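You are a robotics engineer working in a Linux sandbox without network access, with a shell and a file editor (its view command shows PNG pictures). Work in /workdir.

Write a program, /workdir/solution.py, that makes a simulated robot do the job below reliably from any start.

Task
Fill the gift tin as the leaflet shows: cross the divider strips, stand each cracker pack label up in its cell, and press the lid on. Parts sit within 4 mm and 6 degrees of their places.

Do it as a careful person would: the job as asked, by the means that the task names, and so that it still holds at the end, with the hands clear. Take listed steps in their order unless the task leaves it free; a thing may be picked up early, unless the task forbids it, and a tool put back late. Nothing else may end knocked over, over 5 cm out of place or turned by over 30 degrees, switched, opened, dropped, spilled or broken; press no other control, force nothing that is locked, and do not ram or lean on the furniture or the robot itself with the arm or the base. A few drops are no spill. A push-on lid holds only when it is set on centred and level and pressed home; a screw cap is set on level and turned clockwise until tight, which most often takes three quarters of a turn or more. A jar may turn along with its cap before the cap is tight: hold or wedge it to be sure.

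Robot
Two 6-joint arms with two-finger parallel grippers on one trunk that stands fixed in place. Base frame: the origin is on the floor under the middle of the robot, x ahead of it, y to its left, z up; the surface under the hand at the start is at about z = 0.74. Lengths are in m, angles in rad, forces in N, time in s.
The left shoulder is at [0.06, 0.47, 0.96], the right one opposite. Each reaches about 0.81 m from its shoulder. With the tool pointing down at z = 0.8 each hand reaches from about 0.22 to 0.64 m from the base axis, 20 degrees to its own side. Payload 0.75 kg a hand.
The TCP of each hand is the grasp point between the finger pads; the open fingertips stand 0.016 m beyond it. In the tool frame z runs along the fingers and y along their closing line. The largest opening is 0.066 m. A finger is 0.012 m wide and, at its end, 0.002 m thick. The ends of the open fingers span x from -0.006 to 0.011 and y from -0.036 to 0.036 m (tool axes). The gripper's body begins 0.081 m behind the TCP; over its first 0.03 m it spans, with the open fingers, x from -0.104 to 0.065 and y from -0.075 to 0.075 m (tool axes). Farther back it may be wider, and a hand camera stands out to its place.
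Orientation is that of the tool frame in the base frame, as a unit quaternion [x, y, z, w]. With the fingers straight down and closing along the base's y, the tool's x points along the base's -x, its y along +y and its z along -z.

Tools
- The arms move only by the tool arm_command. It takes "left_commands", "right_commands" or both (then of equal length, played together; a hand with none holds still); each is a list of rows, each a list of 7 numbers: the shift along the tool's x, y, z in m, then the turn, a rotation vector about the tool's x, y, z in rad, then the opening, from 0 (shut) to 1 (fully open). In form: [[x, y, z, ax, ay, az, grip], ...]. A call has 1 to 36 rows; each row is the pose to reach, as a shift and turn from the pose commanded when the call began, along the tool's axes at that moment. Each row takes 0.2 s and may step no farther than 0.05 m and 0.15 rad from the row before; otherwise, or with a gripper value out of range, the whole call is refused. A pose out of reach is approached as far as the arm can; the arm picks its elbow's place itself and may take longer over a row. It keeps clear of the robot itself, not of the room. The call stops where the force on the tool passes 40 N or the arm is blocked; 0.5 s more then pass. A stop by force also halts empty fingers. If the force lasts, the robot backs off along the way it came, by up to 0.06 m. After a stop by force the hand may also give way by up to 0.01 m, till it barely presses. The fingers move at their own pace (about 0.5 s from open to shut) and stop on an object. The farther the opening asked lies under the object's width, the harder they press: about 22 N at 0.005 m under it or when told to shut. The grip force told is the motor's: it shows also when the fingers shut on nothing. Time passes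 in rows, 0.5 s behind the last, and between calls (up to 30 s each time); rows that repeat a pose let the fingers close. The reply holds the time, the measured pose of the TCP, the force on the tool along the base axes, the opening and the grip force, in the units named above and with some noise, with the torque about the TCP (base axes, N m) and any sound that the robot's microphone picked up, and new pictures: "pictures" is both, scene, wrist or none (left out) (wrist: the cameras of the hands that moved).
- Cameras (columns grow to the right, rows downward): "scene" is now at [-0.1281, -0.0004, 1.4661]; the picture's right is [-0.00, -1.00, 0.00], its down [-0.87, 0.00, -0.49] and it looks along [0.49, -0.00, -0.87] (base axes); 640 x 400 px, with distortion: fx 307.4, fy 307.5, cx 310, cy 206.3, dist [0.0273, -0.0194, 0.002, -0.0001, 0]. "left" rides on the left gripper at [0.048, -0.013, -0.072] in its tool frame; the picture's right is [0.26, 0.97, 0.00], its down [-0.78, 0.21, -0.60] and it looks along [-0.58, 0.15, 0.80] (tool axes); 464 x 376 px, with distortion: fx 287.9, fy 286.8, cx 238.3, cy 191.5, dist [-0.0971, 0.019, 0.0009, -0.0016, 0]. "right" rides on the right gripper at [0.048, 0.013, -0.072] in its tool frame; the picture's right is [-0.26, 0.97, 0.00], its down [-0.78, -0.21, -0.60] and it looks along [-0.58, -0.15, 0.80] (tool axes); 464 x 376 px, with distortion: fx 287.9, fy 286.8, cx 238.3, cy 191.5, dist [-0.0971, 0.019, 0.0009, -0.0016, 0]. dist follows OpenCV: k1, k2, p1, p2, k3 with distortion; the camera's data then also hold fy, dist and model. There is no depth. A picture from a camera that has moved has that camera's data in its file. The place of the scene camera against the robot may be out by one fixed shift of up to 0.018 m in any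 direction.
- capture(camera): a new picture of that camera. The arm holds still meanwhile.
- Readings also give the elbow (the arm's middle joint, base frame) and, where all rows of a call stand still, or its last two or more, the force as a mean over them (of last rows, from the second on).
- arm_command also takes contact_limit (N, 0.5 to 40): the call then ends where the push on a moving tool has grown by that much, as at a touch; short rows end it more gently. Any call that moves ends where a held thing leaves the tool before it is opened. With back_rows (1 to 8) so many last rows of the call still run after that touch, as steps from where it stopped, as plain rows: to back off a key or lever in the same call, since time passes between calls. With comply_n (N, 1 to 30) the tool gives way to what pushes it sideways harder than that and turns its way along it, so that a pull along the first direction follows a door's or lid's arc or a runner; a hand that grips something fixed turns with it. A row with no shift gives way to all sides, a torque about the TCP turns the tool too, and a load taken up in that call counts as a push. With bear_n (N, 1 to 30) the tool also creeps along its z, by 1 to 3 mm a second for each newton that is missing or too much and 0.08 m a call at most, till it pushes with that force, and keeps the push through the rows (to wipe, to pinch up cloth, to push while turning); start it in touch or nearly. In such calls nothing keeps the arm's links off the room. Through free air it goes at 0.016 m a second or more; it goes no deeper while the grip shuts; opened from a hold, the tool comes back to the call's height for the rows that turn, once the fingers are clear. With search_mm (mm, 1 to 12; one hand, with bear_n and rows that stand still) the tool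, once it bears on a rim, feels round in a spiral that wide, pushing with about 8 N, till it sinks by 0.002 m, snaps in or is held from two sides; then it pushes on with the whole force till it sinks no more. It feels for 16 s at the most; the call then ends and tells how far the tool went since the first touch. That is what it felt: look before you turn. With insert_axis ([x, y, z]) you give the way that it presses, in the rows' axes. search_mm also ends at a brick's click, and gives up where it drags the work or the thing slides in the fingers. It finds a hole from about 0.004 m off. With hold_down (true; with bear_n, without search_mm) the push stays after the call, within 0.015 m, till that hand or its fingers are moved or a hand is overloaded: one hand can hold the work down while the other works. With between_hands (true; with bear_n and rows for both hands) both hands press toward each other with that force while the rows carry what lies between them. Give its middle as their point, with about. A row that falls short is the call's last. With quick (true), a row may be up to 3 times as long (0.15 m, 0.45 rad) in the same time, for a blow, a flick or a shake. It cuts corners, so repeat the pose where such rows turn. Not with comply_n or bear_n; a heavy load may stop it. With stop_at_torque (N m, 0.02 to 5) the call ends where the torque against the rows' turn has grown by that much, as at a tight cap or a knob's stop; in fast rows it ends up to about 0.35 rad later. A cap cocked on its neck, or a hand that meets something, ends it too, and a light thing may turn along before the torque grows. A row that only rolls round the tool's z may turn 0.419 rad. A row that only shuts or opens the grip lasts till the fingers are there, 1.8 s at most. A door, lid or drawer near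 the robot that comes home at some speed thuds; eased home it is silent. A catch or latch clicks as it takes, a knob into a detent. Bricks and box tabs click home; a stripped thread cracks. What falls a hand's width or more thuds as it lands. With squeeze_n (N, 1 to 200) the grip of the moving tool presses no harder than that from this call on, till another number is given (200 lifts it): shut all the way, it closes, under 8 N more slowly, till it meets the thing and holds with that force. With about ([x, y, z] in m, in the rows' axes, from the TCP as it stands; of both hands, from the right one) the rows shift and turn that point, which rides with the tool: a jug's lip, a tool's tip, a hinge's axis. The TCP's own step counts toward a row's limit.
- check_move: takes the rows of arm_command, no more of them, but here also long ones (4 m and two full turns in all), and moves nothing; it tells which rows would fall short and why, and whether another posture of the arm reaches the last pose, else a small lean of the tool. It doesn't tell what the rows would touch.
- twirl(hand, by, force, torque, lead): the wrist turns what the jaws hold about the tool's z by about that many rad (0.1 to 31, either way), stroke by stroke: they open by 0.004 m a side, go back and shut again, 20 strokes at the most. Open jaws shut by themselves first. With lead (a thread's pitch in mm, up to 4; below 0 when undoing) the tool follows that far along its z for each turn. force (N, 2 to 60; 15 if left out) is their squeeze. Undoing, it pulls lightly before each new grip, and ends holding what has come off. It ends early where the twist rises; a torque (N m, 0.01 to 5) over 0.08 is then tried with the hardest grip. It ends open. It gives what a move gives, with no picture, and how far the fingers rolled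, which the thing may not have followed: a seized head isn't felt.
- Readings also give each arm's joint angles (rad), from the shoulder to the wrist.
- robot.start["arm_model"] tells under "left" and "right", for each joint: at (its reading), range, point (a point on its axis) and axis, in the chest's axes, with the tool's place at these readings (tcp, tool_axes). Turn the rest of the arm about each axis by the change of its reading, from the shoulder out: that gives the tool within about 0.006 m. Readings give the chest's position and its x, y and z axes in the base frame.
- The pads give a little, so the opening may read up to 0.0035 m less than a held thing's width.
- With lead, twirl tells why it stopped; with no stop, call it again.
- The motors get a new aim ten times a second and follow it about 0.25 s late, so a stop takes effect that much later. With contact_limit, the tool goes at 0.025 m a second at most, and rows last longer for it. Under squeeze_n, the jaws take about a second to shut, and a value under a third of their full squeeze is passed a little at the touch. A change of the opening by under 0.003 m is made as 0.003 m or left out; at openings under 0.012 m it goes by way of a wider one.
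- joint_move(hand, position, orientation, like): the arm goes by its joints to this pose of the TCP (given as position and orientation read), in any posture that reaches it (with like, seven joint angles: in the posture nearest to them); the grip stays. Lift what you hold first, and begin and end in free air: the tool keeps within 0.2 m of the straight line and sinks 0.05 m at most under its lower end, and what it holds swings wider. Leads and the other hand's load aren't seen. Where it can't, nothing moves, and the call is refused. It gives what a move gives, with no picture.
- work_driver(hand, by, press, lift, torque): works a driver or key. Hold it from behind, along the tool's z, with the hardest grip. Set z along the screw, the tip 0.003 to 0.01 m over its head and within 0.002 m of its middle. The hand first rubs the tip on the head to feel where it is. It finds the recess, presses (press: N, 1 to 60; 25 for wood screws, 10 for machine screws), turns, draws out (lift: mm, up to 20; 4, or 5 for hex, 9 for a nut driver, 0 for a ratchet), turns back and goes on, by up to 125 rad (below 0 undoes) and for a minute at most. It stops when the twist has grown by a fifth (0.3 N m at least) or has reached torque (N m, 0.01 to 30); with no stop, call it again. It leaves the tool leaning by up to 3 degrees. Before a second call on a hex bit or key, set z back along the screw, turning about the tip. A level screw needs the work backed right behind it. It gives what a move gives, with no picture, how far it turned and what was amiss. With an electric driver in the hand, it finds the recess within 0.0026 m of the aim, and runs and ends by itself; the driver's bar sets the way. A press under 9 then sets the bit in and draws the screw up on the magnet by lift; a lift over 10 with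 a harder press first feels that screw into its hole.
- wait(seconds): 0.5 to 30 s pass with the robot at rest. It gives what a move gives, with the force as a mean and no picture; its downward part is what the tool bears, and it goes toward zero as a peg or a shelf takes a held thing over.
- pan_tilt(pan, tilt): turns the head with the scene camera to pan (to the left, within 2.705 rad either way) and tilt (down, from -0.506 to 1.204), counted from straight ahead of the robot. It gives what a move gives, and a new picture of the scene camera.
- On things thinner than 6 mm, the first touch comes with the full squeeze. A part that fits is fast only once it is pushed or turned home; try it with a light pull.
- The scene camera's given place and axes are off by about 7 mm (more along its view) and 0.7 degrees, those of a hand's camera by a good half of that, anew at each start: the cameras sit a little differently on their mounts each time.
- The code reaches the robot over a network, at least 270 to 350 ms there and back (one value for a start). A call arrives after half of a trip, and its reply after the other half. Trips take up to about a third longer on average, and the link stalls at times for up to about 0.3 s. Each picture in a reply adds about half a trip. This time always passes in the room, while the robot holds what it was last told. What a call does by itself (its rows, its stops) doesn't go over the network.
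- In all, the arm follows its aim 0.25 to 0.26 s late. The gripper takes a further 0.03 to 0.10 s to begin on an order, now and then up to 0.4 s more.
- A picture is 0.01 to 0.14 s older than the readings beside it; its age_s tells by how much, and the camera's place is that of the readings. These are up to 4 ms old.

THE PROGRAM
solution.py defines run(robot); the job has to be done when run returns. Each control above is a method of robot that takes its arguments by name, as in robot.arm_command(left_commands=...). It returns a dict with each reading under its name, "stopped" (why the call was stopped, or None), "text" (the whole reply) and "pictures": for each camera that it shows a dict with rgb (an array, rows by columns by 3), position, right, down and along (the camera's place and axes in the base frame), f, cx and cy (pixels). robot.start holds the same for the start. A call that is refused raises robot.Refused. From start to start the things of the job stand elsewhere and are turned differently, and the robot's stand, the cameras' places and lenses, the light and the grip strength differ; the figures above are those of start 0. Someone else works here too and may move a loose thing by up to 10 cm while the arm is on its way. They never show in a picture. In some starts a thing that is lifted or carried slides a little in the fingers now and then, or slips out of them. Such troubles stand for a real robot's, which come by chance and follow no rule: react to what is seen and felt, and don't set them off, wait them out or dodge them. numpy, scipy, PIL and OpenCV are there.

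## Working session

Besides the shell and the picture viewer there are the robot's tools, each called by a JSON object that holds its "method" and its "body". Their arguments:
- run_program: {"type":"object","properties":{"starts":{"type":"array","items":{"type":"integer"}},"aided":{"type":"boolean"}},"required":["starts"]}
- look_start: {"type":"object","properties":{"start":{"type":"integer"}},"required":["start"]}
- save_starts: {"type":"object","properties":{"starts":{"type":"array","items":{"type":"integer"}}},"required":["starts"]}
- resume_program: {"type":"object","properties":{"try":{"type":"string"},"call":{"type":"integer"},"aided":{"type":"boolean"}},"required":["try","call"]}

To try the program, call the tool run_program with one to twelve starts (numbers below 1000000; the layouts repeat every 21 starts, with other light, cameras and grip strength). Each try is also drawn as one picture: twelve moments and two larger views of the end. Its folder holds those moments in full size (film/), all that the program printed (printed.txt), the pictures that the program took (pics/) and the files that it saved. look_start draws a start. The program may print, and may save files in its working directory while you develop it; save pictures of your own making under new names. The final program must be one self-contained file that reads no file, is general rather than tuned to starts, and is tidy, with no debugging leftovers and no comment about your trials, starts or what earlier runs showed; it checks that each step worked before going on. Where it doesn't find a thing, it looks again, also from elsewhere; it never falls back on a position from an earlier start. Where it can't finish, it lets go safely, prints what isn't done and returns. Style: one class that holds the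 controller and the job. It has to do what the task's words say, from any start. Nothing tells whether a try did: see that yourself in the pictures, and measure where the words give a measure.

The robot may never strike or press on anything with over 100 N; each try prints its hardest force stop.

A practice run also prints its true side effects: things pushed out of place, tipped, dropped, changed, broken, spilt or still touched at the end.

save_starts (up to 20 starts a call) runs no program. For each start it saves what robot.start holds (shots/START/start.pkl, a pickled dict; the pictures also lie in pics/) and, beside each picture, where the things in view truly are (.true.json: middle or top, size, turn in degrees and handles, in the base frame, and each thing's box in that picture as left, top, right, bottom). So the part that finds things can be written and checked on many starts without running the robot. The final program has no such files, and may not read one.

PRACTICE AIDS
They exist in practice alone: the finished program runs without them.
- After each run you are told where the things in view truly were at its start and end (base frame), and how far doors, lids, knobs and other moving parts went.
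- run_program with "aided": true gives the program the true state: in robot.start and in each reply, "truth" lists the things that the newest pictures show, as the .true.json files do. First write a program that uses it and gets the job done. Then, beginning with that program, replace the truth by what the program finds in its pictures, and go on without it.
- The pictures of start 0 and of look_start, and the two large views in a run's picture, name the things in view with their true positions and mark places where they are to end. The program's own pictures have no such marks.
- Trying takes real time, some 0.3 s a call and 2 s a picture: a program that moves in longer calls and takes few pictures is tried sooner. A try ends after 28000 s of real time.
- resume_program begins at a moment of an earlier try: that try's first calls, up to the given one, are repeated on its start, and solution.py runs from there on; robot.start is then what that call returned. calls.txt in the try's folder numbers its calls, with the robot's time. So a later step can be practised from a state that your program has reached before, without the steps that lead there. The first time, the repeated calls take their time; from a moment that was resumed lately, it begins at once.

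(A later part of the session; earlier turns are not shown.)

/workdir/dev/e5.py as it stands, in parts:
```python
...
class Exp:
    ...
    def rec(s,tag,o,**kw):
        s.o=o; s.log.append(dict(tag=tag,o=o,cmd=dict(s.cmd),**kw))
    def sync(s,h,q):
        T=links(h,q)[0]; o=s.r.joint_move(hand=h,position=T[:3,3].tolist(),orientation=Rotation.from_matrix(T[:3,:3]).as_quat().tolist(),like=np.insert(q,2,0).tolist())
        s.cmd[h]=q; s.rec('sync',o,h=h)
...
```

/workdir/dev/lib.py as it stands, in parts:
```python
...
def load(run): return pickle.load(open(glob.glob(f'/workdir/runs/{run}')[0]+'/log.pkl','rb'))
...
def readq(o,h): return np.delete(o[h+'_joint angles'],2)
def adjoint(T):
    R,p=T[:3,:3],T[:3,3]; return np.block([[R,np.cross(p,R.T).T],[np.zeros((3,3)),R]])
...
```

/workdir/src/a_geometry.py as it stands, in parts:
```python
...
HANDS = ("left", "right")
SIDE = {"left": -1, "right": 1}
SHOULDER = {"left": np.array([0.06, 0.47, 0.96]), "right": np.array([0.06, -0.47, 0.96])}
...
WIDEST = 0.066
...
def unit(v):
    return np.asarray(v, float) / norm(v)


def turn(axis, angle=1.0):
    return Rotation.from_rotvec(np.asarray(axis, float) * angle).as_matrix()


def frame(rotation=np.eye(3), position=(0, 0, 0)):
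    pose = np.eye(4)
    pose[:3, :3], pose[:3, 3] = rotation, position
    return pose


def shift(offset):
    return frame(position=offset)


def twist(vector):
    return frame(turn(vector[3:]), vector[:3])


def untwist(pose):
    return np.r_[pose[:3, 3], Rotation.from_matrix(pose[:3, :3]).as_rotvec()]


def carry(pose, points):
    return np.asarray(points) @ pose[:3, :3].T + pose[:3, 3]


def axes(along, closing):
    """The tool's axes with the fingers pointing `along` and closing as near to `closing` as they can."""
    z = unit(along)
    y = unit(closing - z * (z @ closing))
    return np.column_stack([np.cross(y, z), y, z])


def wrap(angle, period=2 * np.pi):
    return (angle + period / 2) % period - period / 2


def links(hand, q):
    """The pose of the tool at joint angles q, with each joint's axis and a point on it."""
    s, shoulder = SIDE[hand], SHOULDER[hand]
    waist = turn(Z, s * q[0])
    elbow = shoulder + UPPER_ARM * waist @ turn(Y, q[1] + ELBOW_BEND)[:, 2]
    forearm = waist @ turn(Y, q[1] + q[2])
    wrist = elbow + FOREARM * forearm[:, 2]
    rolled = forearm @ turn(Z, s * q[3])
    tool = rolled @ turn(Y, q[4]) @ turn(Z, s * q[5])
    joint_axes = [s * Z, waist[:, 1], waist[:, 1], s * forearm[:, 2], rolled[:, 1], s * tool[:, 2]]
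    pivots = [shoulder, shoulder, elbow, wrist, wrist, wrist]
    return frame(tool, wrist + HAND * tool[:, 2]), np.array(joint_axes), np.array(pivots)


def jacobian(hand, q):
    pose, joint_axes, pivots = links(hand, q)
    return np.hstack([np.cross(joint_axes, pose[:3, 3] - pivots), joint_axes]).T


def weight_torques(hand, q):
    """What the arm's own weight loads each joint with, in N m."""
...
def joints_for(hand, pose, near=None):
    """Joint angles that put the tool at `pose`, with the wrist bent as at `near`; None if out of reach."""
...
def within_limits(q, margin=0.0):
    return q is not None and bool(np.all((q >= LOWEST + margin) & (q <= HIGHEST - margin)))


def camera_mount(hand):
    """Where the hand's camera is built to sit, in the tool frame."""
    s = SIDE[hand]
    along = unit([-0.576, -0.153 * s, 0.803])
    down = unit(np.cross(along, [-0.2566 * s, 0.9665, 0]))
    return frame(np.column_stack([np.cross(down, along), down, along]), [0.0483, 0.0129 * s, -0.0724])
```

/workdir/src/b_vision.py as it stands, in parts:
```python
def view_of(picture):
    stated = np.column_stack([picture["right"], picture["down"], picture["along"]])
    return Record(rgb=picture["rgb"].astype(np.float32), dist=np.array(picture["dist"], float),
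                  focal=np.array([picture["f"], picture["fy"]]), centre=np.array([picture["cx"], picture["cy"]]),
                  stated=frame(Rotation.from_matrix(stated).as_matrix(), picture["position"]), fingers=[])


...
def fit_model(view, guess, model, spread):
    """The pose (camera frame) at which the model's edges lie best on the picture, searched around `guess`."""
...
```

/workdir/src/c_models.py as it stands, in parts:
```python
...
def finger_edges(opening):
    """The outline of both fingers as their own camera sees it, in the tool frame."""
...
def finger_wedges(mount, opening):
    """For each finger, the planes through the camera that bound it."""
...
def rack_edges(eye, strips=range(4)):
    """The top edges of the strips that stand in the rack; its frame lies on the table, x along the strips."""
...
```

View /workdir/tmp/a.png

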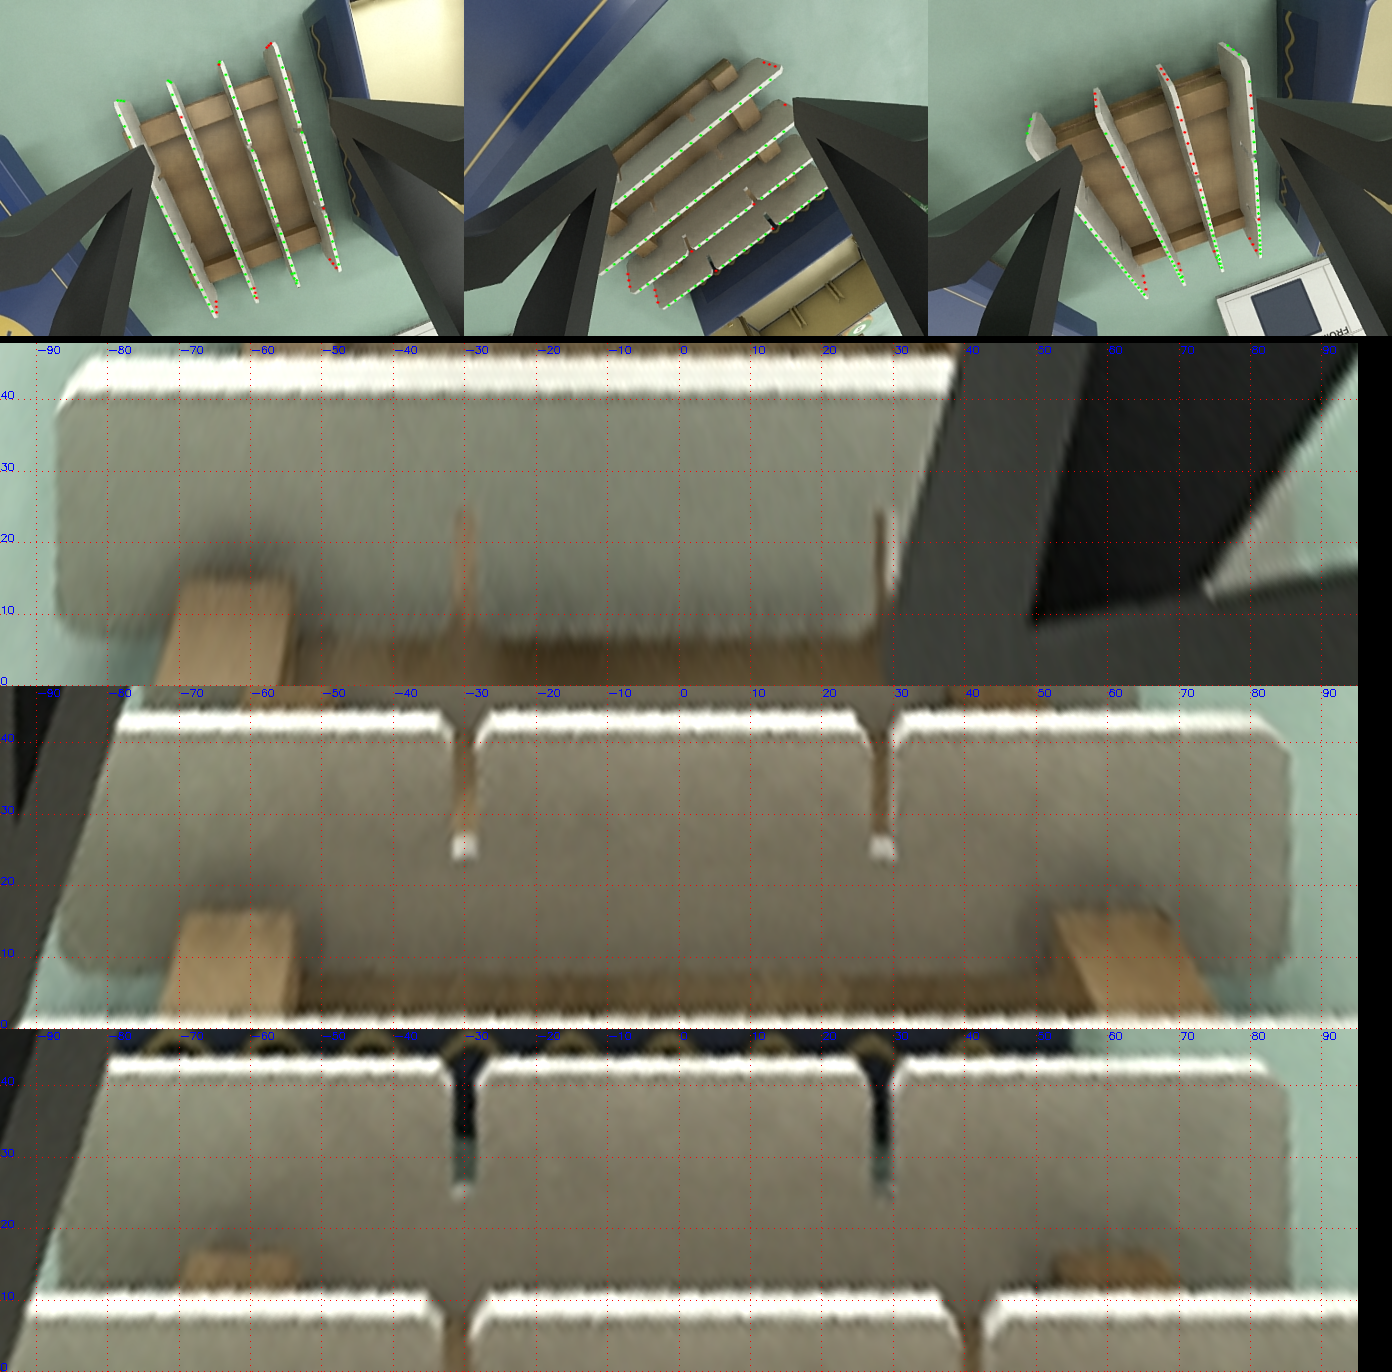

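```bash
cd /workdir; cat > tmp/k6.py <<'E'
exec(open('dev/lib.py').read())
for run in ('011_start5','011_start26','011_start13'):
  L=load(run)
  for h in HANDS:
    prev=None; E=[];G=[];Dr=[]
    for e in L:
        if e.get('h')!=h: continue
        c=e['cmd'][h]
        if prev is not None and e['tag'] in('tin','lid','away','park'):
            q=readq(e['o'],h); J=jacobian(h,q)[:3]; r=np.array(e['o'][h+'_position'])-links(h,q)[0][:3,3]
            q=q+J.T@np.linalg.solve(J@J.T+np.eye(3)*.04,r)
            E.append(c-q); G.append(weight_torques(h,q)); Dr.append(np.where(np.abs(c-prev)>.035,np.sign(c-prev),0))
        prev=c
    E,G,Dr=map(np.array,(E,G,Dr)); out=[]
    for j in range(6):
        m=Dr[:,j]!=0; A=np.c_[np.ones(m.sum()),G[m,j],Dr[m,j],Dr[m,j]*np.abs(G[m,j])]; y=E[m,j]*1000
        x0=np.array([0,-3.2,3,1.8]); lam=np.diag([.7/1,.7/2,.7/3,.7/1.5])
        x=x0+np.linalg.solve(A.T@A+lam**2,A.T@(y-A@x0)); out.append(f"{np.round(x,1).tolist()} {(y-A@x).std():.1f}")
    print(run[4:],h[0],' | '.join(out))
E
python3 tmp/k6.py
```

```text
start5 l [0.7, -3.2, 3.1, 1.8] 1.2 | [-1.5, -2.6, 3.0, 1.5] 2.7 | [0.4, -1.9, 4.9, 0.5] 4.5 | [0.5, -5.8, 2.1, 1.6] 3.1 | [-1.0, 1.0, 2.3, 9.8] 3.4 | [-0.4, -3.2, 2.3, 1.8] 5.3
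start5 r [-0.2, -3.2, 2.2, 1.8] 1.3 | [-0.4, -2.7, 1.8, 1.7] 1.8 | [-0.3, -1.7, 11.8, -1.7] 3.2 | [1.3, -8.5, 1.6, 4.2] 3.7 | [-1.2, -3.7, 3.2, -3.2] 2.7 | [-0.4, -3.2, 4.8, 1.8] 3.7
start26 l [0.1, -3.2, 3.5, 1.8] 1.5 | [-1.1, -2.7, 3.2, 1.5] 2.5 | [1.8, -2.5, 3.6, 1.0] 4.5 | [0.1, -2.6, 4.3, 0.4] 3.0 | [-0.6, -1.5, 2.6, 4.7] 3.0 | [0.7, -3.2, 2.9, 1.8] 4.5
start26 r [-0.5, -3.2, 2.1, 1.8] 1.5 | [3.0, -3.4, 3.2, 1.6] 1.9 | [-5.1, -0.3, 2.6, 1.0] 4.8 | [0.1, -12.3, 1.5, 0.6] 2.9 | [-1.2, -5.1, 3.0, -3.0] 3.4 | [0.3, -3.2, 4.1, 1.8] 3.9
start13 l [-0.6, -3.2, 3.2, 1.8] 1.1 | [0.4, -3.0, 14.6, -0.1] 1.9 | [1.9, -1.8, 1.5, 1.3] 4.2 | [0.7, -7.9, 0.8, 4.6] 3.1 | [-0.7, 4.1, 2.5, 4.5] 2.2 | [-1.0, -3.2, 2.1, 1.8] 3.4
start13 r [0.6, -3.2, 2.2, 1.8] 1.5 | [0.3, -2.7, 4.1, 1.4] 2.5 | [0.2, -2.4, 14.3, -2.2] 4.4 | [0.9, -6.1, 3.2, -0.4] 3.1 | [-0.1, -5.2, 3.4, -2.2] 2.7 | [1.2, -3.2, 4.9, 1.8] 4.2
```

```bash
cd /workdir; cat > tmp/k7.py <<'E'
exec(open('dev/lib.py').read())
np.set_printoptions(precision=1)
for run,h in (('011_start5','right'),('011_start26','right')):
    L=load(run); prev=None
    for e in L:
        if e.get('h')!=h: continue
        c=e['cmd'][h]
        if prev is not None and e['tag'] in('tin','lid','away','park'):
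            q=readq(e['o'],h); print(e['tag'][:3],(c-q)*1000,np.round(c-prev,2).tolist(),weight_torques(h,q)[1:5])
        prev=c
E
python3 tmp/k7.py | cut -c1-150 | awk 'NR<=16 || (NR>26 && NR<=42)'
```

```text
tin [  0.5  -6.3 -14.4   1.7  -2.4   6.8] [0.19, 0.16, -0.13, 0.01, -0.11, 0.4] [ 7.7  3.8 -0.   0.3]
tin [ -3.3 -32.2  -5.    8.1   1.5  -8.6] [-0.1, -0.17, 0.08, 0.24, 0.02, -0.19] [ 7.1  3.9 -0.2  0.3]
tin [  1.  -30.6  -1.   -0.8   2.7  -0.3] [0.04, -0.03, 0.11, -0.12, 0.06, -0.62] [6.1 3.3 0.  0. ]
tin [  4.   -9.6 -11.9  -6.8   2.6  -7.3] [0.06, 0.09, -0.1, -0.16, 0.02, -0.46] [ 8.5  3.5  0.6 -0.1]
awa [ -4.  -39.6 -15.9   1.2  -1.4  -8.3] [-0.06, -0.06, -0.06, 0.06, -0.06, -0.06] [ 8.6  3.7  0.6 -0. ]
tin [ 2.  -4.6 -5.9 -9.8  7.6 -0.3] [0.06, 0.06, 0.06, -0.06, 0.06, 0.06] [ 8.5  3.5  0.6 -0.1]
tin [  3.  -39.3   6.7  -1.2   3.3   9.9] [0.0, -0.02, 0.07, 0.02, 0.09, 0.52] [ 7.7  2.9  0.5 -0.4]
tin [ -2.  -36.   -6.    6.8  -2.5   1. ] [-0.14, -0.01, -0.12, 0.3, -0.07, 0.61] [ 8.3  3.8 -0.3  0.2]
tin [ -0.6 -41.2   5.5   4.1  -6.   -3.2] [-0.05, -0.1, 0.38, 0.18, -0.19, -0.47] [ 7.8  3.7 -0.3  0.1]
tin [  1.5 -33.7  -3.2  10.8   2.8 -11.9] [0.01, -0.02, 0.06, -0.1, -0.09, -0.47] [6.7 3.5 0.1 0.4]
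awa [ -1.5 -32.7   0.8  -9.2  -0.2  11.1] [-0.06, -0.06, 0.06, -0.06, 0.06, 0.06] [6.4 3.5 0.1 0.4]
tin [  1.5  -9.7 -10.2   1.8  -8.2  -1.9] [0.06, 0.06, -0.06, 0.06, -0.06, -0.06] [6.6 3.5 0.1 0.4]
tin [ -2.7  -9.1 -13.3   5.5   3.    6.6] [-0.05, 0.11, -0.22, 0.21, 0.34, 0.7] [ 8.3  3.4 -0.4 -0.2]
tin [  2.1 -41.3  -8.2   0.4  -7.2   1. ] [0.09, -0.01, -0.01, -0.14, -0.09, 0.39] [8.6 3.8 0.2 0.2]
tin [ -3.6 -37.    3.1  12.3  -5.6  -5.6] [-0.52, -0.17, 0.42, 0.82, -0.25, -0.37] [ 8.   3.8 -0.4  0.2]
tin [  3.7 -38.7   3.4  -3.5  -7.5  -1.6] [0.05, -0.02, 0.04, -0.17, -0.03, -0.81] [7.4 3.8 0.2 0.3]
tin [  0.5  -6.3 -17.4   3.7   2.6   1.8] [0.19, 0.16, -0.13, 0.01, -0.11, 0.4] [ 7.7  3.8 -0.   0.3]
tin [ -3.3 -40.2   4.    5.1  -3.5  -3.6] [-0.1, -0.17, 0.08, 0.24, 0.02, -0.19] [ 7.1  3.9 -0.2  0.3]
tin [  1.  -28.6  -3.   -0.8   0.7 -11.3] [0.04, -0.03, 0.11, -0.12, 0.06, -0.62] [6.1 3.3 0.  0. ]
tin [  4.   -7.6 -11.9  -9.8   4.6  -2.3] [0.06, 0.09, -0.1, -0.16, 0.02, -0.46] [ 8.5  3.5  0.6 -0.1]
awa [ -4.  -46.6   3.1  -5.8  -8.4   3.7] [-0.06, -0.06, -0.06, 0.06, -0.06, -0.06] [ 8.6  3.7  0.6 -0. ]
tin [  2.  -12.6   4.1  -8.8   0.6   0.7] [0.06, 0.06, 0.06, -0.06, 0.06, 0.06] [ 8.5  3.5  0.6 -0.1]
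tin [  2.  -36.3   0.7  -3.2   1.3   9.9] [0.0, -0.02, 0.07, 0.02, 0.09, 0.52] [ 7.7  2.9  0.5 -0.4]
tin [ -0.  -34.  -13.    4.8  -2.5   8. ] [-0.14, -0.01, -0.12, 0.3, -0.07, 0.61] [ 8.3  3.8 -0.3  0.2]
tin [ -4.6 -39.2   3.5   9.1  -4.   -7.2] [-0.05, -0.1, 0.38, 0.18, -0.19, -0.47] [ 7.8  3.7 -0.3  0.1]
tin [ -0.5 -28.7  -5.2   3.8  -2.2  -8.9] [0.01, -0.02, 0.06, -0.1, -0.09, -0.47] [6.7 3.5 0.1 0.4]
awa [ -1.5 -32.7   0.8  -8.2   1.8  11.1] [-0.06, -0.06, 0.06, -0.06, 0.06, 0.06] [6.4 3.5 0.1 0.4]
tin [  1.5  -7.7 -10.2  -5.2  -8.2   0.1] [0.06, 0.06, -0.06, 0.06, -0.06, -0.06] [6.6 3.6 0.1 0.4]
tin [  0.3  -9.1 -11.3   4.5   3.    6.6] [-0.05, 0.11, -0.22, 0.21, 0.34, 0.7] [ 8.4  3.4 -0.4 -0.2]
tin [  2.1 -41.3  -6.2  -1.6  -0.2   2. ] [0.09, -0.01, -0.01, -0.14, -0.09, 0.39] [8.7 3.8 0.2 0.2]
tin [ -5.6 -41.    8.1   8.3  -8.6  -5.6] [-0.52, -0.17, 0.42, 0.82, -0.25, -0.37] [ 8.   3.8 -0.4  0.2]
tin [  1.7 -33.7  -1.6  -3.5  -2.5  -1.6] [0.05, -0.02, 0.04, -0.17, -0.03, -0.81] [7.4 3.8 0.2 0.3]
```

```bash
cd /workdir; python3 - <<'E'
s=open('dev/e5.py').read().split('def go(s):\n    rng')[0]
s+='''
def go(s):
    h='right'; q0=joints_for(h,frame(axes(-Z,Y),[.35,-.05,.93])); s.sync(h,q0)
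    def to(Q,tag):
        B=inv(links(h,s.cmd[h])[0]); rows=[[*map(float,untwist(B@links(h,q)[0])),1.] for q in Q]; s.cmd[h]=Q[-1]
        s.rec(tag,s.r.arm_command(right_commands=rows),h=h)
    u=np.ones(6)*.001
    to([q0-u*k for k in (15,30,40)],'a'); to([q0-u*k for k in (30,20,10,0)],'b')
    for k in range(6): to([q0],'hold')
    for k in range(1,21): to([q0+u*k],'up')
    for k in range(3): to([q0+u*20]*8,'hold8')
    for k in range(18,-31,-2): to([q0+u*k],'down')
    for k in range(3): s.rec('wait',s.r.wait(seconds=3),h=h)
'''
open('dev/e6.py','w').write(s)
E
cat src/a_geometry.py dev/e6.py > solution.py
```

```text
(no output)
```

{"method": "run_program", "body": {"starts": [5], "aided": true}}

```text
start 5: the program ran to its end; ended at 81 s after 60 calls; force stops 0; side effects: none; picture: runs/012_start5/film.png
truly, at the start (base frame, m): gift tin middle [0.378, -0.005, 0.772], turned -93.0 degrees; divider strip middle [0.52, -0.135, 0.765], turned 4.0 degrees; divider strip middle [0.522, -0.169, 0.765], turned 4.0 degrees; divider strip middle [0.524, -0.203, 0.765], turned 4.0 degrees; divider strip middle [0.526, -0.237, 0.765], turned 4.0 degrees; seaweed cracker pack middle [0.597, -0.071, 0.767], turned -61.0 degrees; soy cracker pack middle [0.527, 0.188, 0.767], turned 48.0 degrees; soy cracker pack middle [0.34, 0.201, 0.767], turned 139.0 degrees; soy cracker pack middle [0.433, 0.182, 0.767], turned 23.0 degrees; seaweed cracker pack middle [0.386, 0.294, 0.767], turned -110.0 degrees; shrimp cracker pack middle [0.52, 0.103, 0.767], turned 107.0 degrees; seaweed cracker pack middle [0.712, 0.239, 0.767], turned 156.0 degrees; seaweed cracker pack middle [0.648, 0.132, 0.767], turned -179.0 degrees; soy cracker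 pack middle [0.631, 0.282, 0.767], turned 13.0 degrees; tin lid middle [0.392, -0.387, 0.794], turned -61.0 degrees; scorched heating bar middle [0.53, 0.505, 0.758], turned 0.0 degrees
truly, at the end (base frame, m): gift tin middle [0.378, -0.005, 0.772], turned -93.0 degrees; divider strip middle [0.52, -0.135, 0.765], turned 4.0 degrees; divider strip middle [0.522, -0.169, 0.765], turned 4.0 degrees; divider strip middle [0.524, -0.203, 0.765], turned 4.0 degrees; divider strip middle [0.526, -0.237, 0.765], turned 4.0 degrees; seaweed cracker pack middle [0.597, -0.071, 0.767], turned -61.0 degrees; soy cracker pack middle [0.527, 0.188, 0.767], turned 48.0 degrees; soy cracker pack middle [0.34, 0.201, 0.767], turned 139.0 degrees; soy cracker pack middle [0.433, 0.182, 0.767], turned 23.0 degrees; seaweed cracker pack middle [0.386, 0.294, 0.767], turned -110.0 degrees; shrimp cracker pack middle [0.52, 0.103, 0.767], turned 107.0 degrees; seaweed cracker pack middle [0.712, 0.239, 0.767], turned 156.0 degrees; seaweed cracker pack middle [0.648, 0.132, 0.767], turned -179.0 degrees; soy cracker pack middle [0.631, 0.282, 0.767], turned 13.0 degrees; tin lid middle [0.392, -0.387, 0.794], turned -61.0 degrees; strip rack middle [0.523, -0.186, 0.749], turned -86.0 degrees
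```

```bash
cd /workdir; cat > tmp/k8.py <<'E'
exec(open('dev/lib.py').read())
np.set_printoptions(precision=1)
L=load('012_start5'); h='right'; q0=L[1]['cmd'][h]
for e in L[1:]:
    q=readq(e['o'],h); J=jacobian(h,q)[:3]; r=np.array(e['o'][h+'_position'])-links(h,q)[0][:3,3]
    q=q+J.T@np.linalg.solve(J@J.T+np.eye(3)*.04,r)
    print(e['tag'],round((e['cmd'][h]-q0)[0]*1000),' '.join(f'{x:6.1f}' for x in (q-q0)*1000))
E
python3 tmp/k8.py
```

```text
sync 0    1.0    6.6   15.8    2.2    2.0   -4.5
a -40  -37.2   -3.6  -25.7  -37.9  -33.5  -36.5
b 0   -1.2    5.1   -1.6   -2.9   -0.1   -4.5
hold 0   -1.3    5.9   -1.3   -2.9    0.2   -4.5
hold 0   -1.4    6.4   -0.3   -3.0   -0.9   -4.5
hold 0   -1.4    6.8   -0.0   -3.0   -0.8   -4.5
hold 0   -1.3    7.0    0.3   -2.9   -0.6   -4.5
hold 0   -1.2    6.7    1.1   -2.9    0.2   -4.5
hold 0   -1.1    6.7    1.9   -2.9    0.1   -4.5
up 1   -1.2    7.2    2.2   -2.9    0.1   -4.5
up 2    0.2    8.0    5.2    2.9   -0.2   -3.5
up 3    1.9    8.1    7.4    2.8   -0.2   -1.5
up 4    2.0    8.8   10.4    2.8   -1.4   -1.5
up 5    2.7   13.3   12.2    3.1    6.7    0.5
up 6    2.8   13.9   11.4    3.1    7.3    0.5
up 7    5.4   13.9   12.2    3.0    5.3    2.5
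up 8    6.2   15.8   12.1    3.3    6.3    3.5
up 9    7.2   15.6   14.6    2.9    6.8    3.5
up 10    9.6   16.8   14.5    5.0    7.2    5.5
up 11   10.6   16.9   17.4    5.0    7.0    7.5
up 12   10.9   17.2   17.6   12.2    9.1    9.5
up 13   11.0   17.3   19.5   12.2    8.9    9.5
up 14   11.7   18.9   22.5   12.5    9.1    9.5
up 15   13.8   19.2   23.9   11.7    8.4   10.5
up 16   14.1   19.3   28.2   13.8    7.1   10.5
up 17   15.9   21.5   28.2   13.8    7.1   10.5
up 18   16.7   22.1   29.8   13.7    7.2   16.5
up 19   16.9   21.8   31.2   20.8    8.9   19.5
up 20   17.0   22.1   31.4   20.8    8.9   19.5
hold8 20   17.5   23.0   32.0   21.0    8.9   19.5
hold8 20   17.7   24.0   33.0   21.1    8.6   19.5
hold8 20   17.2   24.4   33.6   22.9    8.9   19.5
down 18   16.9   25.8   32.9   22.8   12.7   19.5
down 16   17.4   26.0   26.2   18.9   17.8   19.5
down 14   15.7   27.9   25.0   16.7   16.0   19.5
down 12   13.7   27.6   24.3   16.7   10.6    7.5
down 10   10.4   28.1   23.0   17.0   10.9    5.5
down 8   10.6   27.3   19.1    9.0    8.6    5.5
down 6    6.9   27.4   17.5    8.8    8.8    2.5
down 4    6.7   27.3   12.0    2.7    8.5    2.5
down 2    3.1   27.5    9.2    1.8    0.4   -1.5
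down 0    1.8   27.3    9.4    1.7    0.6   -1.5
down -2   -0.3   27.2    8.3   -2.3   -5.3   -3.5
down -4   -4.2   26.2    7.5   -1.9   -7.1   -4.5
down -6   -4.7   25.9    5.0   -5.1   -7.3   -6.5
down -8   -6.9   25.7   -2.1   -5.1   -3.3   -6.5
down -10   -6.4   25.5   -3.6  -10.0   -4.8   -6.5
down -12   -9.6   25.1   -3.2  -11.7  -12.2   -8.5
down -14  -13.5   24.0   -8.7  -12.0  -10.1  -11.5
down -16  -13.4   21.1   -8.7  -14.0  -15.7  -11.5
down -18  -17.7   21.3  -10.5  -14.1  -15.6  -15.5
down -20  -18.5   20.5  -13.8  -16.0  -15.4  -17.5
down -22  -21.3   20.1  -15.7  -17.3  -15.6  -18.5
down -24  -22.7   19.1  -19.7  -19.1  -15.2  -27.5
down -26  -25.5   15.3  -23.1  -21.0  -17.7  -29.5
down -28  -27.5   11.7  -22.6  -24.0  -22.0  -29.5
down -30  -31.5    7.6  -23.4  -24.0  -24.5  -31.5
wait -30  -31.9    5.5  -24.9  -24.1  -24.6  -31.5
wait -30  -32.2    4.2  -26.5  -24.3  -24.6  -31.5
wait -30  -32.0    2.0  -26.1  -25.8  -26.1  -32.5
```

```bash
cd /workdir; python3 - <<'E'
s=open('src/a_geometry.py').read()
s=s.replace("return Rotation.from_rotvec(np.asarray(axis, float) * angle).as_matrix()","return cv2.Rodrigues(np.asarray(axis, float) * angle)[0]")
s=s.replace('''def axes(along''','''def adjoint(pose):
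    """Carries a small twist from the frame `pose` into the frame that it is given in."""
    rotation = pose[:3, :3]
    return np.block([[rotation, np.cross(pose[:3, 3], rotation.T).T], [np.zeros((3, 3)), rotation]])


def scatter(position, angle):
    """The covariance of a pose with these standard deviations."""
    return np.diag(np.r_[np.broadcast_to(position, 3), np.broadcast_to(angle, 3)] ** 2)


def upright(position, yaw):
    return frame(turn(Z, yaw), position)


def yaw_of(pose):
    return np.arctan2(pose[1, 0], pose[0, 0])


def axes(along''')
s+='''

def hand_points(opening):
    """Points on the outside of the fingers and the gripper's body, in the tool frame."""
    points = []
    for back in (0, 0.008, 0.016, 0.026, 0.038, 0.052, 0.068):
        near, far = 0.009 + 0.26 * back, -0.004 - 0.33 * back
        points += [[x, side * (opening / 2 + y), 0.016 - back] for x in (far, (far + near) / 2, near)
                   for y in (0, 0.0025 + 0.41 * back) for side in (1, -1)]
    blocks = [((-0.03, 0, 0.03), np.linspace(-0.075, 0.075, 7), (-0.075, -0.105)),
              ((0.045, 0.066), (-0.03, 0, 0.03), (-0.066, -0.095)),
              ((-0.06, -0.082, -0.104), (-0.022, 0.022), (-0.083, -0.13)),
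              ((-0.04, 0, 0.04), (-0.04, 0, 0.04), (-0.14, -0.18, -0.22))]
    points += [[x, y, z] for xs, ys, zs in blocks for x in xs for y in ys for z in zs]
    return np.array(points)
'''
open('src/a_geometry.py','w').write(s)
E
cat > src/d_core.py <<'E'


# Where each unknown lies in the calibration filter's state.
SLOTS = {"left": slice(0, 15), "right": slice(15, 30), "scene": slice(30, 36),
         "tin": slice(36, 40), "rack": slice(40, 44), "lid": slice(44, 48)}
CLEAR_HEIGHT = 0.875


class GiftTinJob:
    """Controls both arms and the cameras, and does the job with them."""

    def __init__(self, robot):
        self.robot = robot
        self.reading = robot.start
        self.aim = {}
        self.opening = {hand: WIDEST for hand in HANDS}
        lag = np.array([[0, 0, 2.2, 0], [0, -2.9, 3.5, 1.6], [0, -2.3, 3, 1], [0, -7, 2.5, 1],
                        [0, -4, 3, 1], [0, 0, 3, 0]]) / 1000
        doubt = np.array([[0.5, 0, 1, 0], [2, 0.4, 2, 0.3], [1, 0.4, 1.5, 0.2], [1, 2, 1, 1],
                          [1, 2, 1, 1], [1, 0, 1, 0]]) / 1000
        self.lag = {hand: lag.copy() for hand in HANDS}
        self.lag_spread = {hand: np.array([np.diag(row ** 2) for row in doubt]) for hand in HANDS}
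        self.mount = {hand: camera_mount(hand) for hand in HANDS}
        self.mount_fits = {hand: [] for hand in HANDS}
        arm = [0.025, 0.012, 0.012, 0.04, 0.035, 0.035] + [0.004] * 6 + [0.003] * 3
        self.state = np.zeros(48)
        self.spread = np.diag(np.array(arm + arm + [0.012] * 6 + [0.001] * 12) ** 2)

    # The arms.

    def joints(self, hand):
        """The joint angles as read, refined by the finer reading of the tool's position."""
        q = np.delete(self.reading[hand + "_joint angles"], 2)
        slopes = jacobian(hand, q)[:3]
        miss = self.reading[hand + "_position"] - links(hand, q)[0][:3, 3]
        return q + slopes.T @ np.linalg.solve(slopes @ slopes.T + 0.04 * np.eye(3), miss)

    def arm_base(self, hand, state):
        return shift(SHOULDER[hand]) @ twist(state[SLOTS[hand]][6:12]) @ shift(-SHOULDER[hand])

    def tool(self, hand, q=None, state=None):
        """Where the tool truly is at joint readings q, as far as the calibration tells."""
        state = self.state if state is None else state
        q = self.joints(hand) if q is None else q
        return self.arm_base(hand, state) @ links(hand, q + state[SLOTS[hand]][:6])[0]

    def solve(self, hand, pose, near=None, margin=0.0):
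        """The joint readings at which the tool truly is at `pose`, or None."""
        q = joints_for(hand, inv(self.arm_base(hand, self.state)) @ pose, near)
        q = None if q is None else q - self.state[SLOTS[hand]][:6]
        return q if within_limits(q, margin) else None

    def lag_terms(self, hand, q, heading):
        torques = weight_torques(hand, q)
        return np.column_stack([np.ones(6), torques, heading, heading * np.abs(torques)])

    def lead(self, hand, q, heading):
        """The command that brings the soft joints to q against their weight and friction."""
        return q + (self.lag[hand] * self.lag_terms(hand, q, heading)).sum(1)

    def learn_lag(self, hand, aim, heading):
        q = self.joints(hand)
        noises = np.array([1.2, 1.5, 3, 3, 3, 3]) / 1000
        for joint, terms in enumerate(self.lag_terms(hand, q, heading)):
            miss = aim[joint] - q[joint] - self.lag[hand][joint] @ terms
            if abs(heading[joint]) == 1 and abs(miss) < 0.015:
                spread = self.lag_spread[hand][joint] + np.diag([0.0003, 0, 0.0003, 0]) ** 2
                gain = spread @ terms / (terms @ spread @ terms + noises[joint] ** 2)
                self.lag[hand][joint] += gain * miss
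                self.lag_spread[hand][joint] = spread - np.outer(gain, terms @ spread)

    def jump(self, hand, q):
        """Goes to q by the robot's own joint move, after which the commanded pose is known exactly."""
        aim = self.lead(hand, q, np.zeros(6))
        pose = links(hand, aim)[0]
        self.reading = self.robot.joint_move(
            hand=hand, position=pose[:3, 3].tolist(), like=np.insert(aim, 2, 0).tolist(),
            orientation=Rotation.from_matrix(pose[:3, :3]).as_quat().tolist())
        self.aim[hand] = aim

    def send(self, hand, aims, **options):
        """Commands these joint angles one after the other; tells whether all of them were run."""
        steps = [self.aim[hand]]
        for aim in aims:
            step = untwist(inv(links(hand, steps[-1])[0]) @ links(hand, aim)[0])
            count = int(max(norm(step[:3]) / 0.04, norm(step[3:]) / 0.12)) + 1
            steps += list(np.linspace(steps[-1], aim, count + 1)[1:])
        steps = steps[1:]
        while steps:
            origin, rows = inv(links(hand, self.aim[hand])[0]), []
            while steps and len(rows) < 36 and (not rows or norm(rows[-1][3:6]) < 1.9):
                self.aim[hand] = steps.pop(0)
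                rows.append([*untwist(origin @ links(hand, self.aim[hand])[0]).tolist(), self.opening[hand] / WIDEST])
            self.reading = self.robot.arm_command(**{hand + "_commands": rows}, **options)
            if self.reading["stopped"] or "out of reach" in self.reading["text"]:
                self.aim[hand] = self.joints(hand)
                return False
        return True

    def follow(self, hand, path, free=True, **options):
        """Takes the joints along `path`, leading each by its friction, and leaves them at rest."""
        path = np.vstack([self.joints(hand), path])
        headings = np.clip(np.gradient(path, axis=0) * len(path) / 0.002, -1, 1)
        aims = [self.lead(hand, q, heading) for q, heading in zip(path, headings)]
        done = self.send(hand, aims + [aims[-1]] * 2 + [self.lead(hand, path[-1], np.zeros(6))], **options)
        if done and free:
            self.learn_lag(hand, aims[-1], headings[-1])
        return done

    def settle(self, hand, pose, tolerance):
        """Corrects the tool's pose until it lies within `tolerance` of `pose`."""
        for _ in range(4):
            miss = untwist(inv(pose) @ self.tool(hand))
            if norm(miss[:2]) < tolerance and abs(miss[2]) < 1.5 * tolerance and norm(miss[3:]) < 14 * tolerance:
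                break
            q = self.solve(hand, pose, self.joints(hand))
            if q is None or not self.follow(hand, np.linspace(self.joints(hand), q, 4)[1:]):
                return False
        return True

    def glide(self, hand, pose, step=0.012, tolerance=None, free=True):
        """Moves the tool in a straight line to `pose`, by `step` a row."""
        start, path = self.tool(hand), [self.joints(hand)]
        change = untwist(inv(start) @ pose)
        for share in eased(max(norm(change[:3]), 0.2 * norm(change[3:])) / step):
            path.append(self.solve(hand, start @ twist(change * share), path[-1]))
            if path[-1] is None:
                return False
        return self.follow(hand, path[1:], free) and (tolerance is None or self.settle(hand, pose, tolerance))

    def swing(self, hand, q):
        """Goes to q along a straight line of the joints, arched so that the tool stays high."""
        start = self.joints(hand)
        span = np.abs(q - start)
        shares = eased(max(span[3:].max() / 0.11, span[:3].max() / 0.06))
        floor = min(CLEAR_HEIGHT, self.tool(hand)[2, 3], self.tool(hand, q)[2, 3]) - 0.003
        for arch in np.arange(0, 0.5, 0.04):
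            path = start + np.outer(shares, q - start) - arch * np.outer(np.sin(np.pi * shares), np.eye(6)[1])
            if min(self.tool(hand, step)[2, 3] for step in path) >= floor:
                break
        return self.follow(hand, path)

    def squeeze(self, hand, opening, force=200):
        self.opening[hand] = opening
        self.send(hand, [self.aim[hand]] * (3 if force == 200 else 7), squeeze_n=force)
        return self.reading[hand + "_opening"]

    def parking(self, hand):
        return joints_for(hand, frame(axes(-Z, Y), [0.3, -0.47 * SIDE[hand], 1.05]))

    # The cameras and their calibration.

    def picture(self, camera):
        self.reading = self.robot.capture(camera=camera)
        return self.view(camera, self.reading)

    def view(self, camera, reading):
        view = view_of(reading["pictures"][camera])
        view.camera = camera
        if camera in HANDS:
            view.q, opening = self.joints(camera), reading[camera + "_opening"]
            if opening > WIDEST - 0.002 and len(self.mount_fits[camera]) < 5:
                self.calibrate_mount(view, opening)
            view.fingers = finger_wedges(self.mount[camera], opening)
        return view

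    def calibrate_mount(self, view, opening):
        """Finds how the camera sits on the gripper from the outline of the fingers."""
        built = camera_mount(view.camera)
        spread = adjoint(built) @ scatter(0.004, 0.005) @ adjoint(built).T
        fit = fit_model(view, inv(built), lambda eye: finger_edges(opening), spread)
        if fit and fit.share > 0.7:
            fits = self.mount_fits[view.camera]
            fits.append((fit.merit, untwist(inv(fit.pose @ built))))
            self.mount[view.camera] = built @ twist(max(fits, key=lambda entry: entry[0])[1])

    def camera(self, view, state=None):
        state = self.state if state is None else state
        errors = state[SLOTS[view.camera]]
        if view.camera == "scene":
            return view.stated @ twist(errors)
        return self.tool(view.camera, view.q, state) @ frame(turn(errors[12:])) @ self.mount[view.camera]

    def place(self, thing, state=None):
        values = (self.state if state is None else state)[SLOTS[thing]]
        return upright(values[:3], values[3])

    def loosen(self, thing, position, yaw, pose=None):
        """Tells the filter that the thing may have moved by so much, or that it now lies about at `pose`."""
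        slot = SLOTS[thing]
        if pose is not None:
            self.state[slot] = [*pose[:3, 3], yaw_of(pose)]
            self.spread[slot, :] = self.spread[:, slot] = 0
        self.spread[slot, slot] += np.diag([position, position, 0 if pose is None else 0.0004, yaw]) ** 2

    def expected(self, view, thing, state):
        """The thing's pose as the camera should see it, and how that depends on the filter's state."""
        pose = inv(self.camera(view, state)) @ self.place(thing, state)
        slopes = np.zeros((6, len(state)))
        for index in np.r_[SLOTS[view.camera], SLOTS[thing]]:
            other = state + 1e-5 * np.eye(len(state))[index]
            slopes[:, index] = untwist(inv(self.camera(view, other) @ pose) @ self.place(thing, other)) / 1e-5
        return pose, slopes

    def see(self, view, thing, model, share=0.6):
        """Fits the thing's edges in the picture and corrects its place and the calibration by that."""
        guess, slopes = self.expected(view, thing, self.state)
        lever = adjoint(inv(guess))
        play = lever @ scatter(0.0004, 0.002) @ lever.T
        leeway = scatter([0.003, 0.003, 0.0005], [0.002, 0.002, 0.02])
        fit = fit_model(view, guess, model, 1.5 * slopes @ self.spread @ slopes.T + 2 * play + leeway)
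        if fit is None or fit.share < share or fit.hits.sum() < 20:
            return None
        noise = inv(fit.information / 6 + 10 * np.eye(6)) + play
        miss = untwist(inv(guess) @ fit.pose)
        if miss @ np.linalg.solve(slopes @ self.spread @ slopes.T + noise, miss) > 20:
            self.loosen(thing, 0.01, 0.05)
        state = self.state
        for _ in range(3):
            guess, slopes = self.expected(view, thing, state)
            gain = self.spread @ slopes.T @ inv(slopes @ self.spread @ slopes.T + noise)
            state = self.state + gain @ (untwist(inv(guess) @ fit.pose) + slopes @ (state - self.state))
        self.state, self.spread = state, self.spread - gain @ slopes @ self.spread
        self.spread = (self.spread + self.spread.T) / 2
        return fit

    def viewpoint(self, hand, target, toward, distance, roll=None, avoid=()):
        """Joint angles at which the hand's camera looks at `target` from about the direction `toward`."""
        now, choices = self.joints(hand), []
        offset = inv(self.mount[hand] @ frame(turn(X, 0.1)))
        for azimuth in np.arange(0, 2 * np.pi, np.pi / 8):
            for slant in (0.05, 0.3, 0.5, 0.7, 0.9, 1.05):
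                side = turn(Z, azimuth) @ turn(Y, slant) @ Z
                for reach in distance * np.array([1, 1.25, 1.6]):
                    cost = 3 * norm(side - unit(toward)) + 2 * (reach / distance - 1)
                    choices += [(cost, side, reach)]
        best = (np.inf, None)
        for cost, side, reach in sorted(choices, key=lambda choice: choice[0]):
            if cost > best[0]:
                break
            for spin in np.arange(0, 2 * np.pi, np.pi / 8):
                pose = frame(axes(-side, turn(Z, spin) @ Y), target + side * reach) @ offset
                q = self.solve(hand, pose, margin=0.06)
                if q is None or q[4] < 0.25 or abs(q[3]) > 1.3 or pose[2, 2] > -0.35:
                    continue
                body = carry(pose, hand_points(WIDEST))
                if body[:, 2].min() < CLEAR_HEIGHT - 0.01 or (
                        len(avoid) and norm(body[:, None] - avoid, axis=2).min() < 0.05):
                    continue
                total = cost + 0.3 * abs(q[3]) + 0.25 * abs(q[5] - (now[5] if roll is None else roll))
                best = min(best, (total, q), key=lambda entry: entry[0])
        return best[1]
E
python3 - <<'E'
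s=open('/workdir/src/a_geometry.py').read()
s=s.replace('''def links(hand''','''def eased(rows):
    """Shares of a way, for about so many even rows, that start and end gently."""
    steps = np.minimum(1, 0.3 * 1.7 ** np.minimum(np.arange(int(rows) + 4), np.arange(int(rows) + 4)[::-1]).clip(0, 5))
    return np.cumsum(steps) / steps.sum()


def links(hand''')
open('/workdir/src/a_geometry.py','w').write(s)
E
cat > dev/spy.py <<'E'


import pickle, traceback
np.set_printoptions(linewidth=200,suppress=True,precision=1)
class Spy:
    def __init__(s,r):
        s.r=r; s.start=r.start; s.Refused=r.Refused; s.log=[dict(tag='start',o=r.start)]; s.tag=''; s.job=None; s.truth={}; s.np=0; s.note(r.start)
    def note(s,o):
        s.np+=len(o.get('pictures') or {})
        if o.get('truth'): s.truth=o['truth']
    def __getattr__(s,n):
        def f(**k):
            o=getattr(s.r,n)(**k); j=s.job; s.note(o)
            e=dict(tag=s.tag,call=n,o=o,k={a:(v if not a.endswith('commands') else v[-1]) for a,v in k.items()})
            if o.get('pictures') and j: e['job']=pickle.dumps({a:v for a,v in j.__dict__.items() if a not in('robot','reading')})
            s.log.append(e)
            if o.get('stopped') or 'out of reach' in o['text']: print('!!',len(s.log)-1,s.tag,o['stopped'],[l for l in o['text'].split('\n') if ':' not in l or 'reach' in l or 'sound' in l][:3])
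            elif 'sound' in o['text'] or 'heard' in o['text']: print('..',len(s.log)-1,s.tag,[l for l in o['text'].split('\n') if 'sound' in l or 'heard' in l])
            return o
        return f
def run(robot):
    spy=Spy(robot); job=GiftTinJob(spy); spy.job=job
    try: experiment(job,spy)
    except Exception: traceback.print_exc(); print(traceback.format_exc()[-900:])
    finally:
        pickle.dump(spy.log,open('log.pkl','wb')); print('calls',len(spy.log),'pics',spy.np)
def truth(spy,name): return [t for t in spy.truth if name in t['name']]
def seed_truth(job,spy):
    for k,n,z in (('tin','gift',TABLE),('lid','tin lid',.803)):
        t=truth(spy,n)[0]; job.loosen(k,.01,.04,upright([*t['centre'][:2],z],wrap(np.radians(t['yaw']),np.pi/2)))
    t=truth(spy,'divider'); job.loosen('rack',.01,.04,upright([*np.mean([x['centre'] for x in t],0)[:2],TABLE],np.radians(t[0]['yaw'])))
def begin(job,spy):
    for h in HANDS: job.view(h,job.reading)
    for h in HANDS: job.jump(h,job.parking(h))
    job.reading=spy.pan_tilt(pan=0,tilt=1.0); seed_truth(job,spy); v=job.view('scene',job.reading)
    for k,m in (('tin',tin_edges),('lid',lid_edges),('rack',rack_edges)):
        f=job.see(v,k,m,.3); print('scene',k,f and round(f.share,2))
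    for h in HANDS:
        c=job.place('tin')[:3,3]+.03*Z; back=unit((SHOULDER[h]-c)*[1,1,0])
        for tw,roll in ((Z+.2*back,1.2),(Z+back,-1.2)):
            job.swing(h,job.viewpoint(h,c,tw,.23,roll)); f=job.see(job.picture(h),'tin',tin_edges)
            print(h,f and round(f.share,2),job.state[SLOTS[h]]*1000)
        job.swing(h,job.parking(h))
E
cat > dev/e7.py <<'E'
def miss(job,h,T): return untwist(inv(T)@job.tool(h))*1000
def experiment(job,spy):
    begin(job,spy); h='right'
    left=list(range(4))
    for k in range(4):
        spy.tag=f'rack{k}'
        lean=frame(turn(Y,.1))
        def grasp(): return job.place('rack')@shift([0,(1.5-k)*RACK_PITCH,RACK_TOP-.012])@frame(axes(-Z,Y))@lean@shift(-.016*Z)
        job.opening[h]=WIDEST
        job.swing(h,job.solve(h,shift([-.03,0,.11])@grasp()))
        f=job.see(job.picture(h),'rack',lambda e:rack_edges(e,left)); print('rack',f and round(f.share,2))
        job.opening[h]=.024; G=grasp()
        job.glide(h,shift(.025*Z)@G,tolerance=.001); print('above',miss(job,h,G))
        job.glide(h,G,.005,tolerance=.001); print('at',miss(job,h,G))
        S=job.place('rack')@shift([0,(1.5-k)*RACK_PITCH,RACK_TOP]); held=inv(job.tool(h))@S
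        print('grip',job.squeeze(h,0),job.reading['right_grasp_force'],miss(job,h,G)); left.remove(k); job.loosen('rack',.002,.01)
        job.glide(h,shift(.02*Z)@G,.005); job.glide(h,shift(.09*Z)@G)
        spy.tag=f'hover{k}'
        def seat(): return job.place('tin')@frame(turn(Z,np.pi/2*(k<2)))@shift([0,.0293*(1,-1)[k%2],TIN_FLOOR+STRIP_HEIGHT])@inv(held)
        job.swing(h,job.solve(h,shift(.09*Z)@seat())); job.glide(h,shift(.068*Z)@seat(),tolerance=.001)
        if k==0:
            c=job.place('tin')[:3,3]+.06*Z; job.swing('left',job.viewpoint('left',c,[-.6,.6,1],.27,avoid=carry(job.tool(h),hand_points(.02))))
        f=job.see(job.picture('left'),'tin',tin_edges,.4); g=job.see(job.picture(h),'tin',tin_edges,.4); print('tin',f and round(f.share,2),g and round(g.share,2))
        job.settle(h,shift(.068*Z)@seat(),.0008); print('hover',miss(job,h,shift(.068*Z)@seat()))
        for up in (.045,.02,.0):
            job.glide(h,shift(up*Z)@seat(),.003,free=False); print(up,miss(job,h,shift(up*Z)@seat()),job.reading['right_force'])
        job.picture('left')
        job.squeeze(h,.014); job.glide(h,shift(.03*Z)@job.tool(h),.006); job.opening[h]=WIDEST; job.glide(h,shift(.1*Z)@job.tool(h)); job.loosen('tin',.003,.02)
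        f=job.see(job.picture(h),'tin',tin_edges,.4); print('after',f and round(f.share,2),[(t['centre'],t['yaw'],t['tilt']) for t in spy.truth if 'gift' in t['name'] or 'divid' in t['name']])
E
cat > mk.sh <<'E'
#!/bin/bash
# usage: mk.sh dev/eN.py  (experiment)  |  mk.sh (final)
cd /workdir
if [ -n "$1" ]; then cat src/[a-y]*.py dev/spy.py $1 > solution.py; else cat src/*.py > solution.py; fi
python3 -m py_compile solution.py && rm -rf __pycache__
E
chmod +x mk.sh; ./mk.sh dev/e7.py
```

```text
(no output)
```

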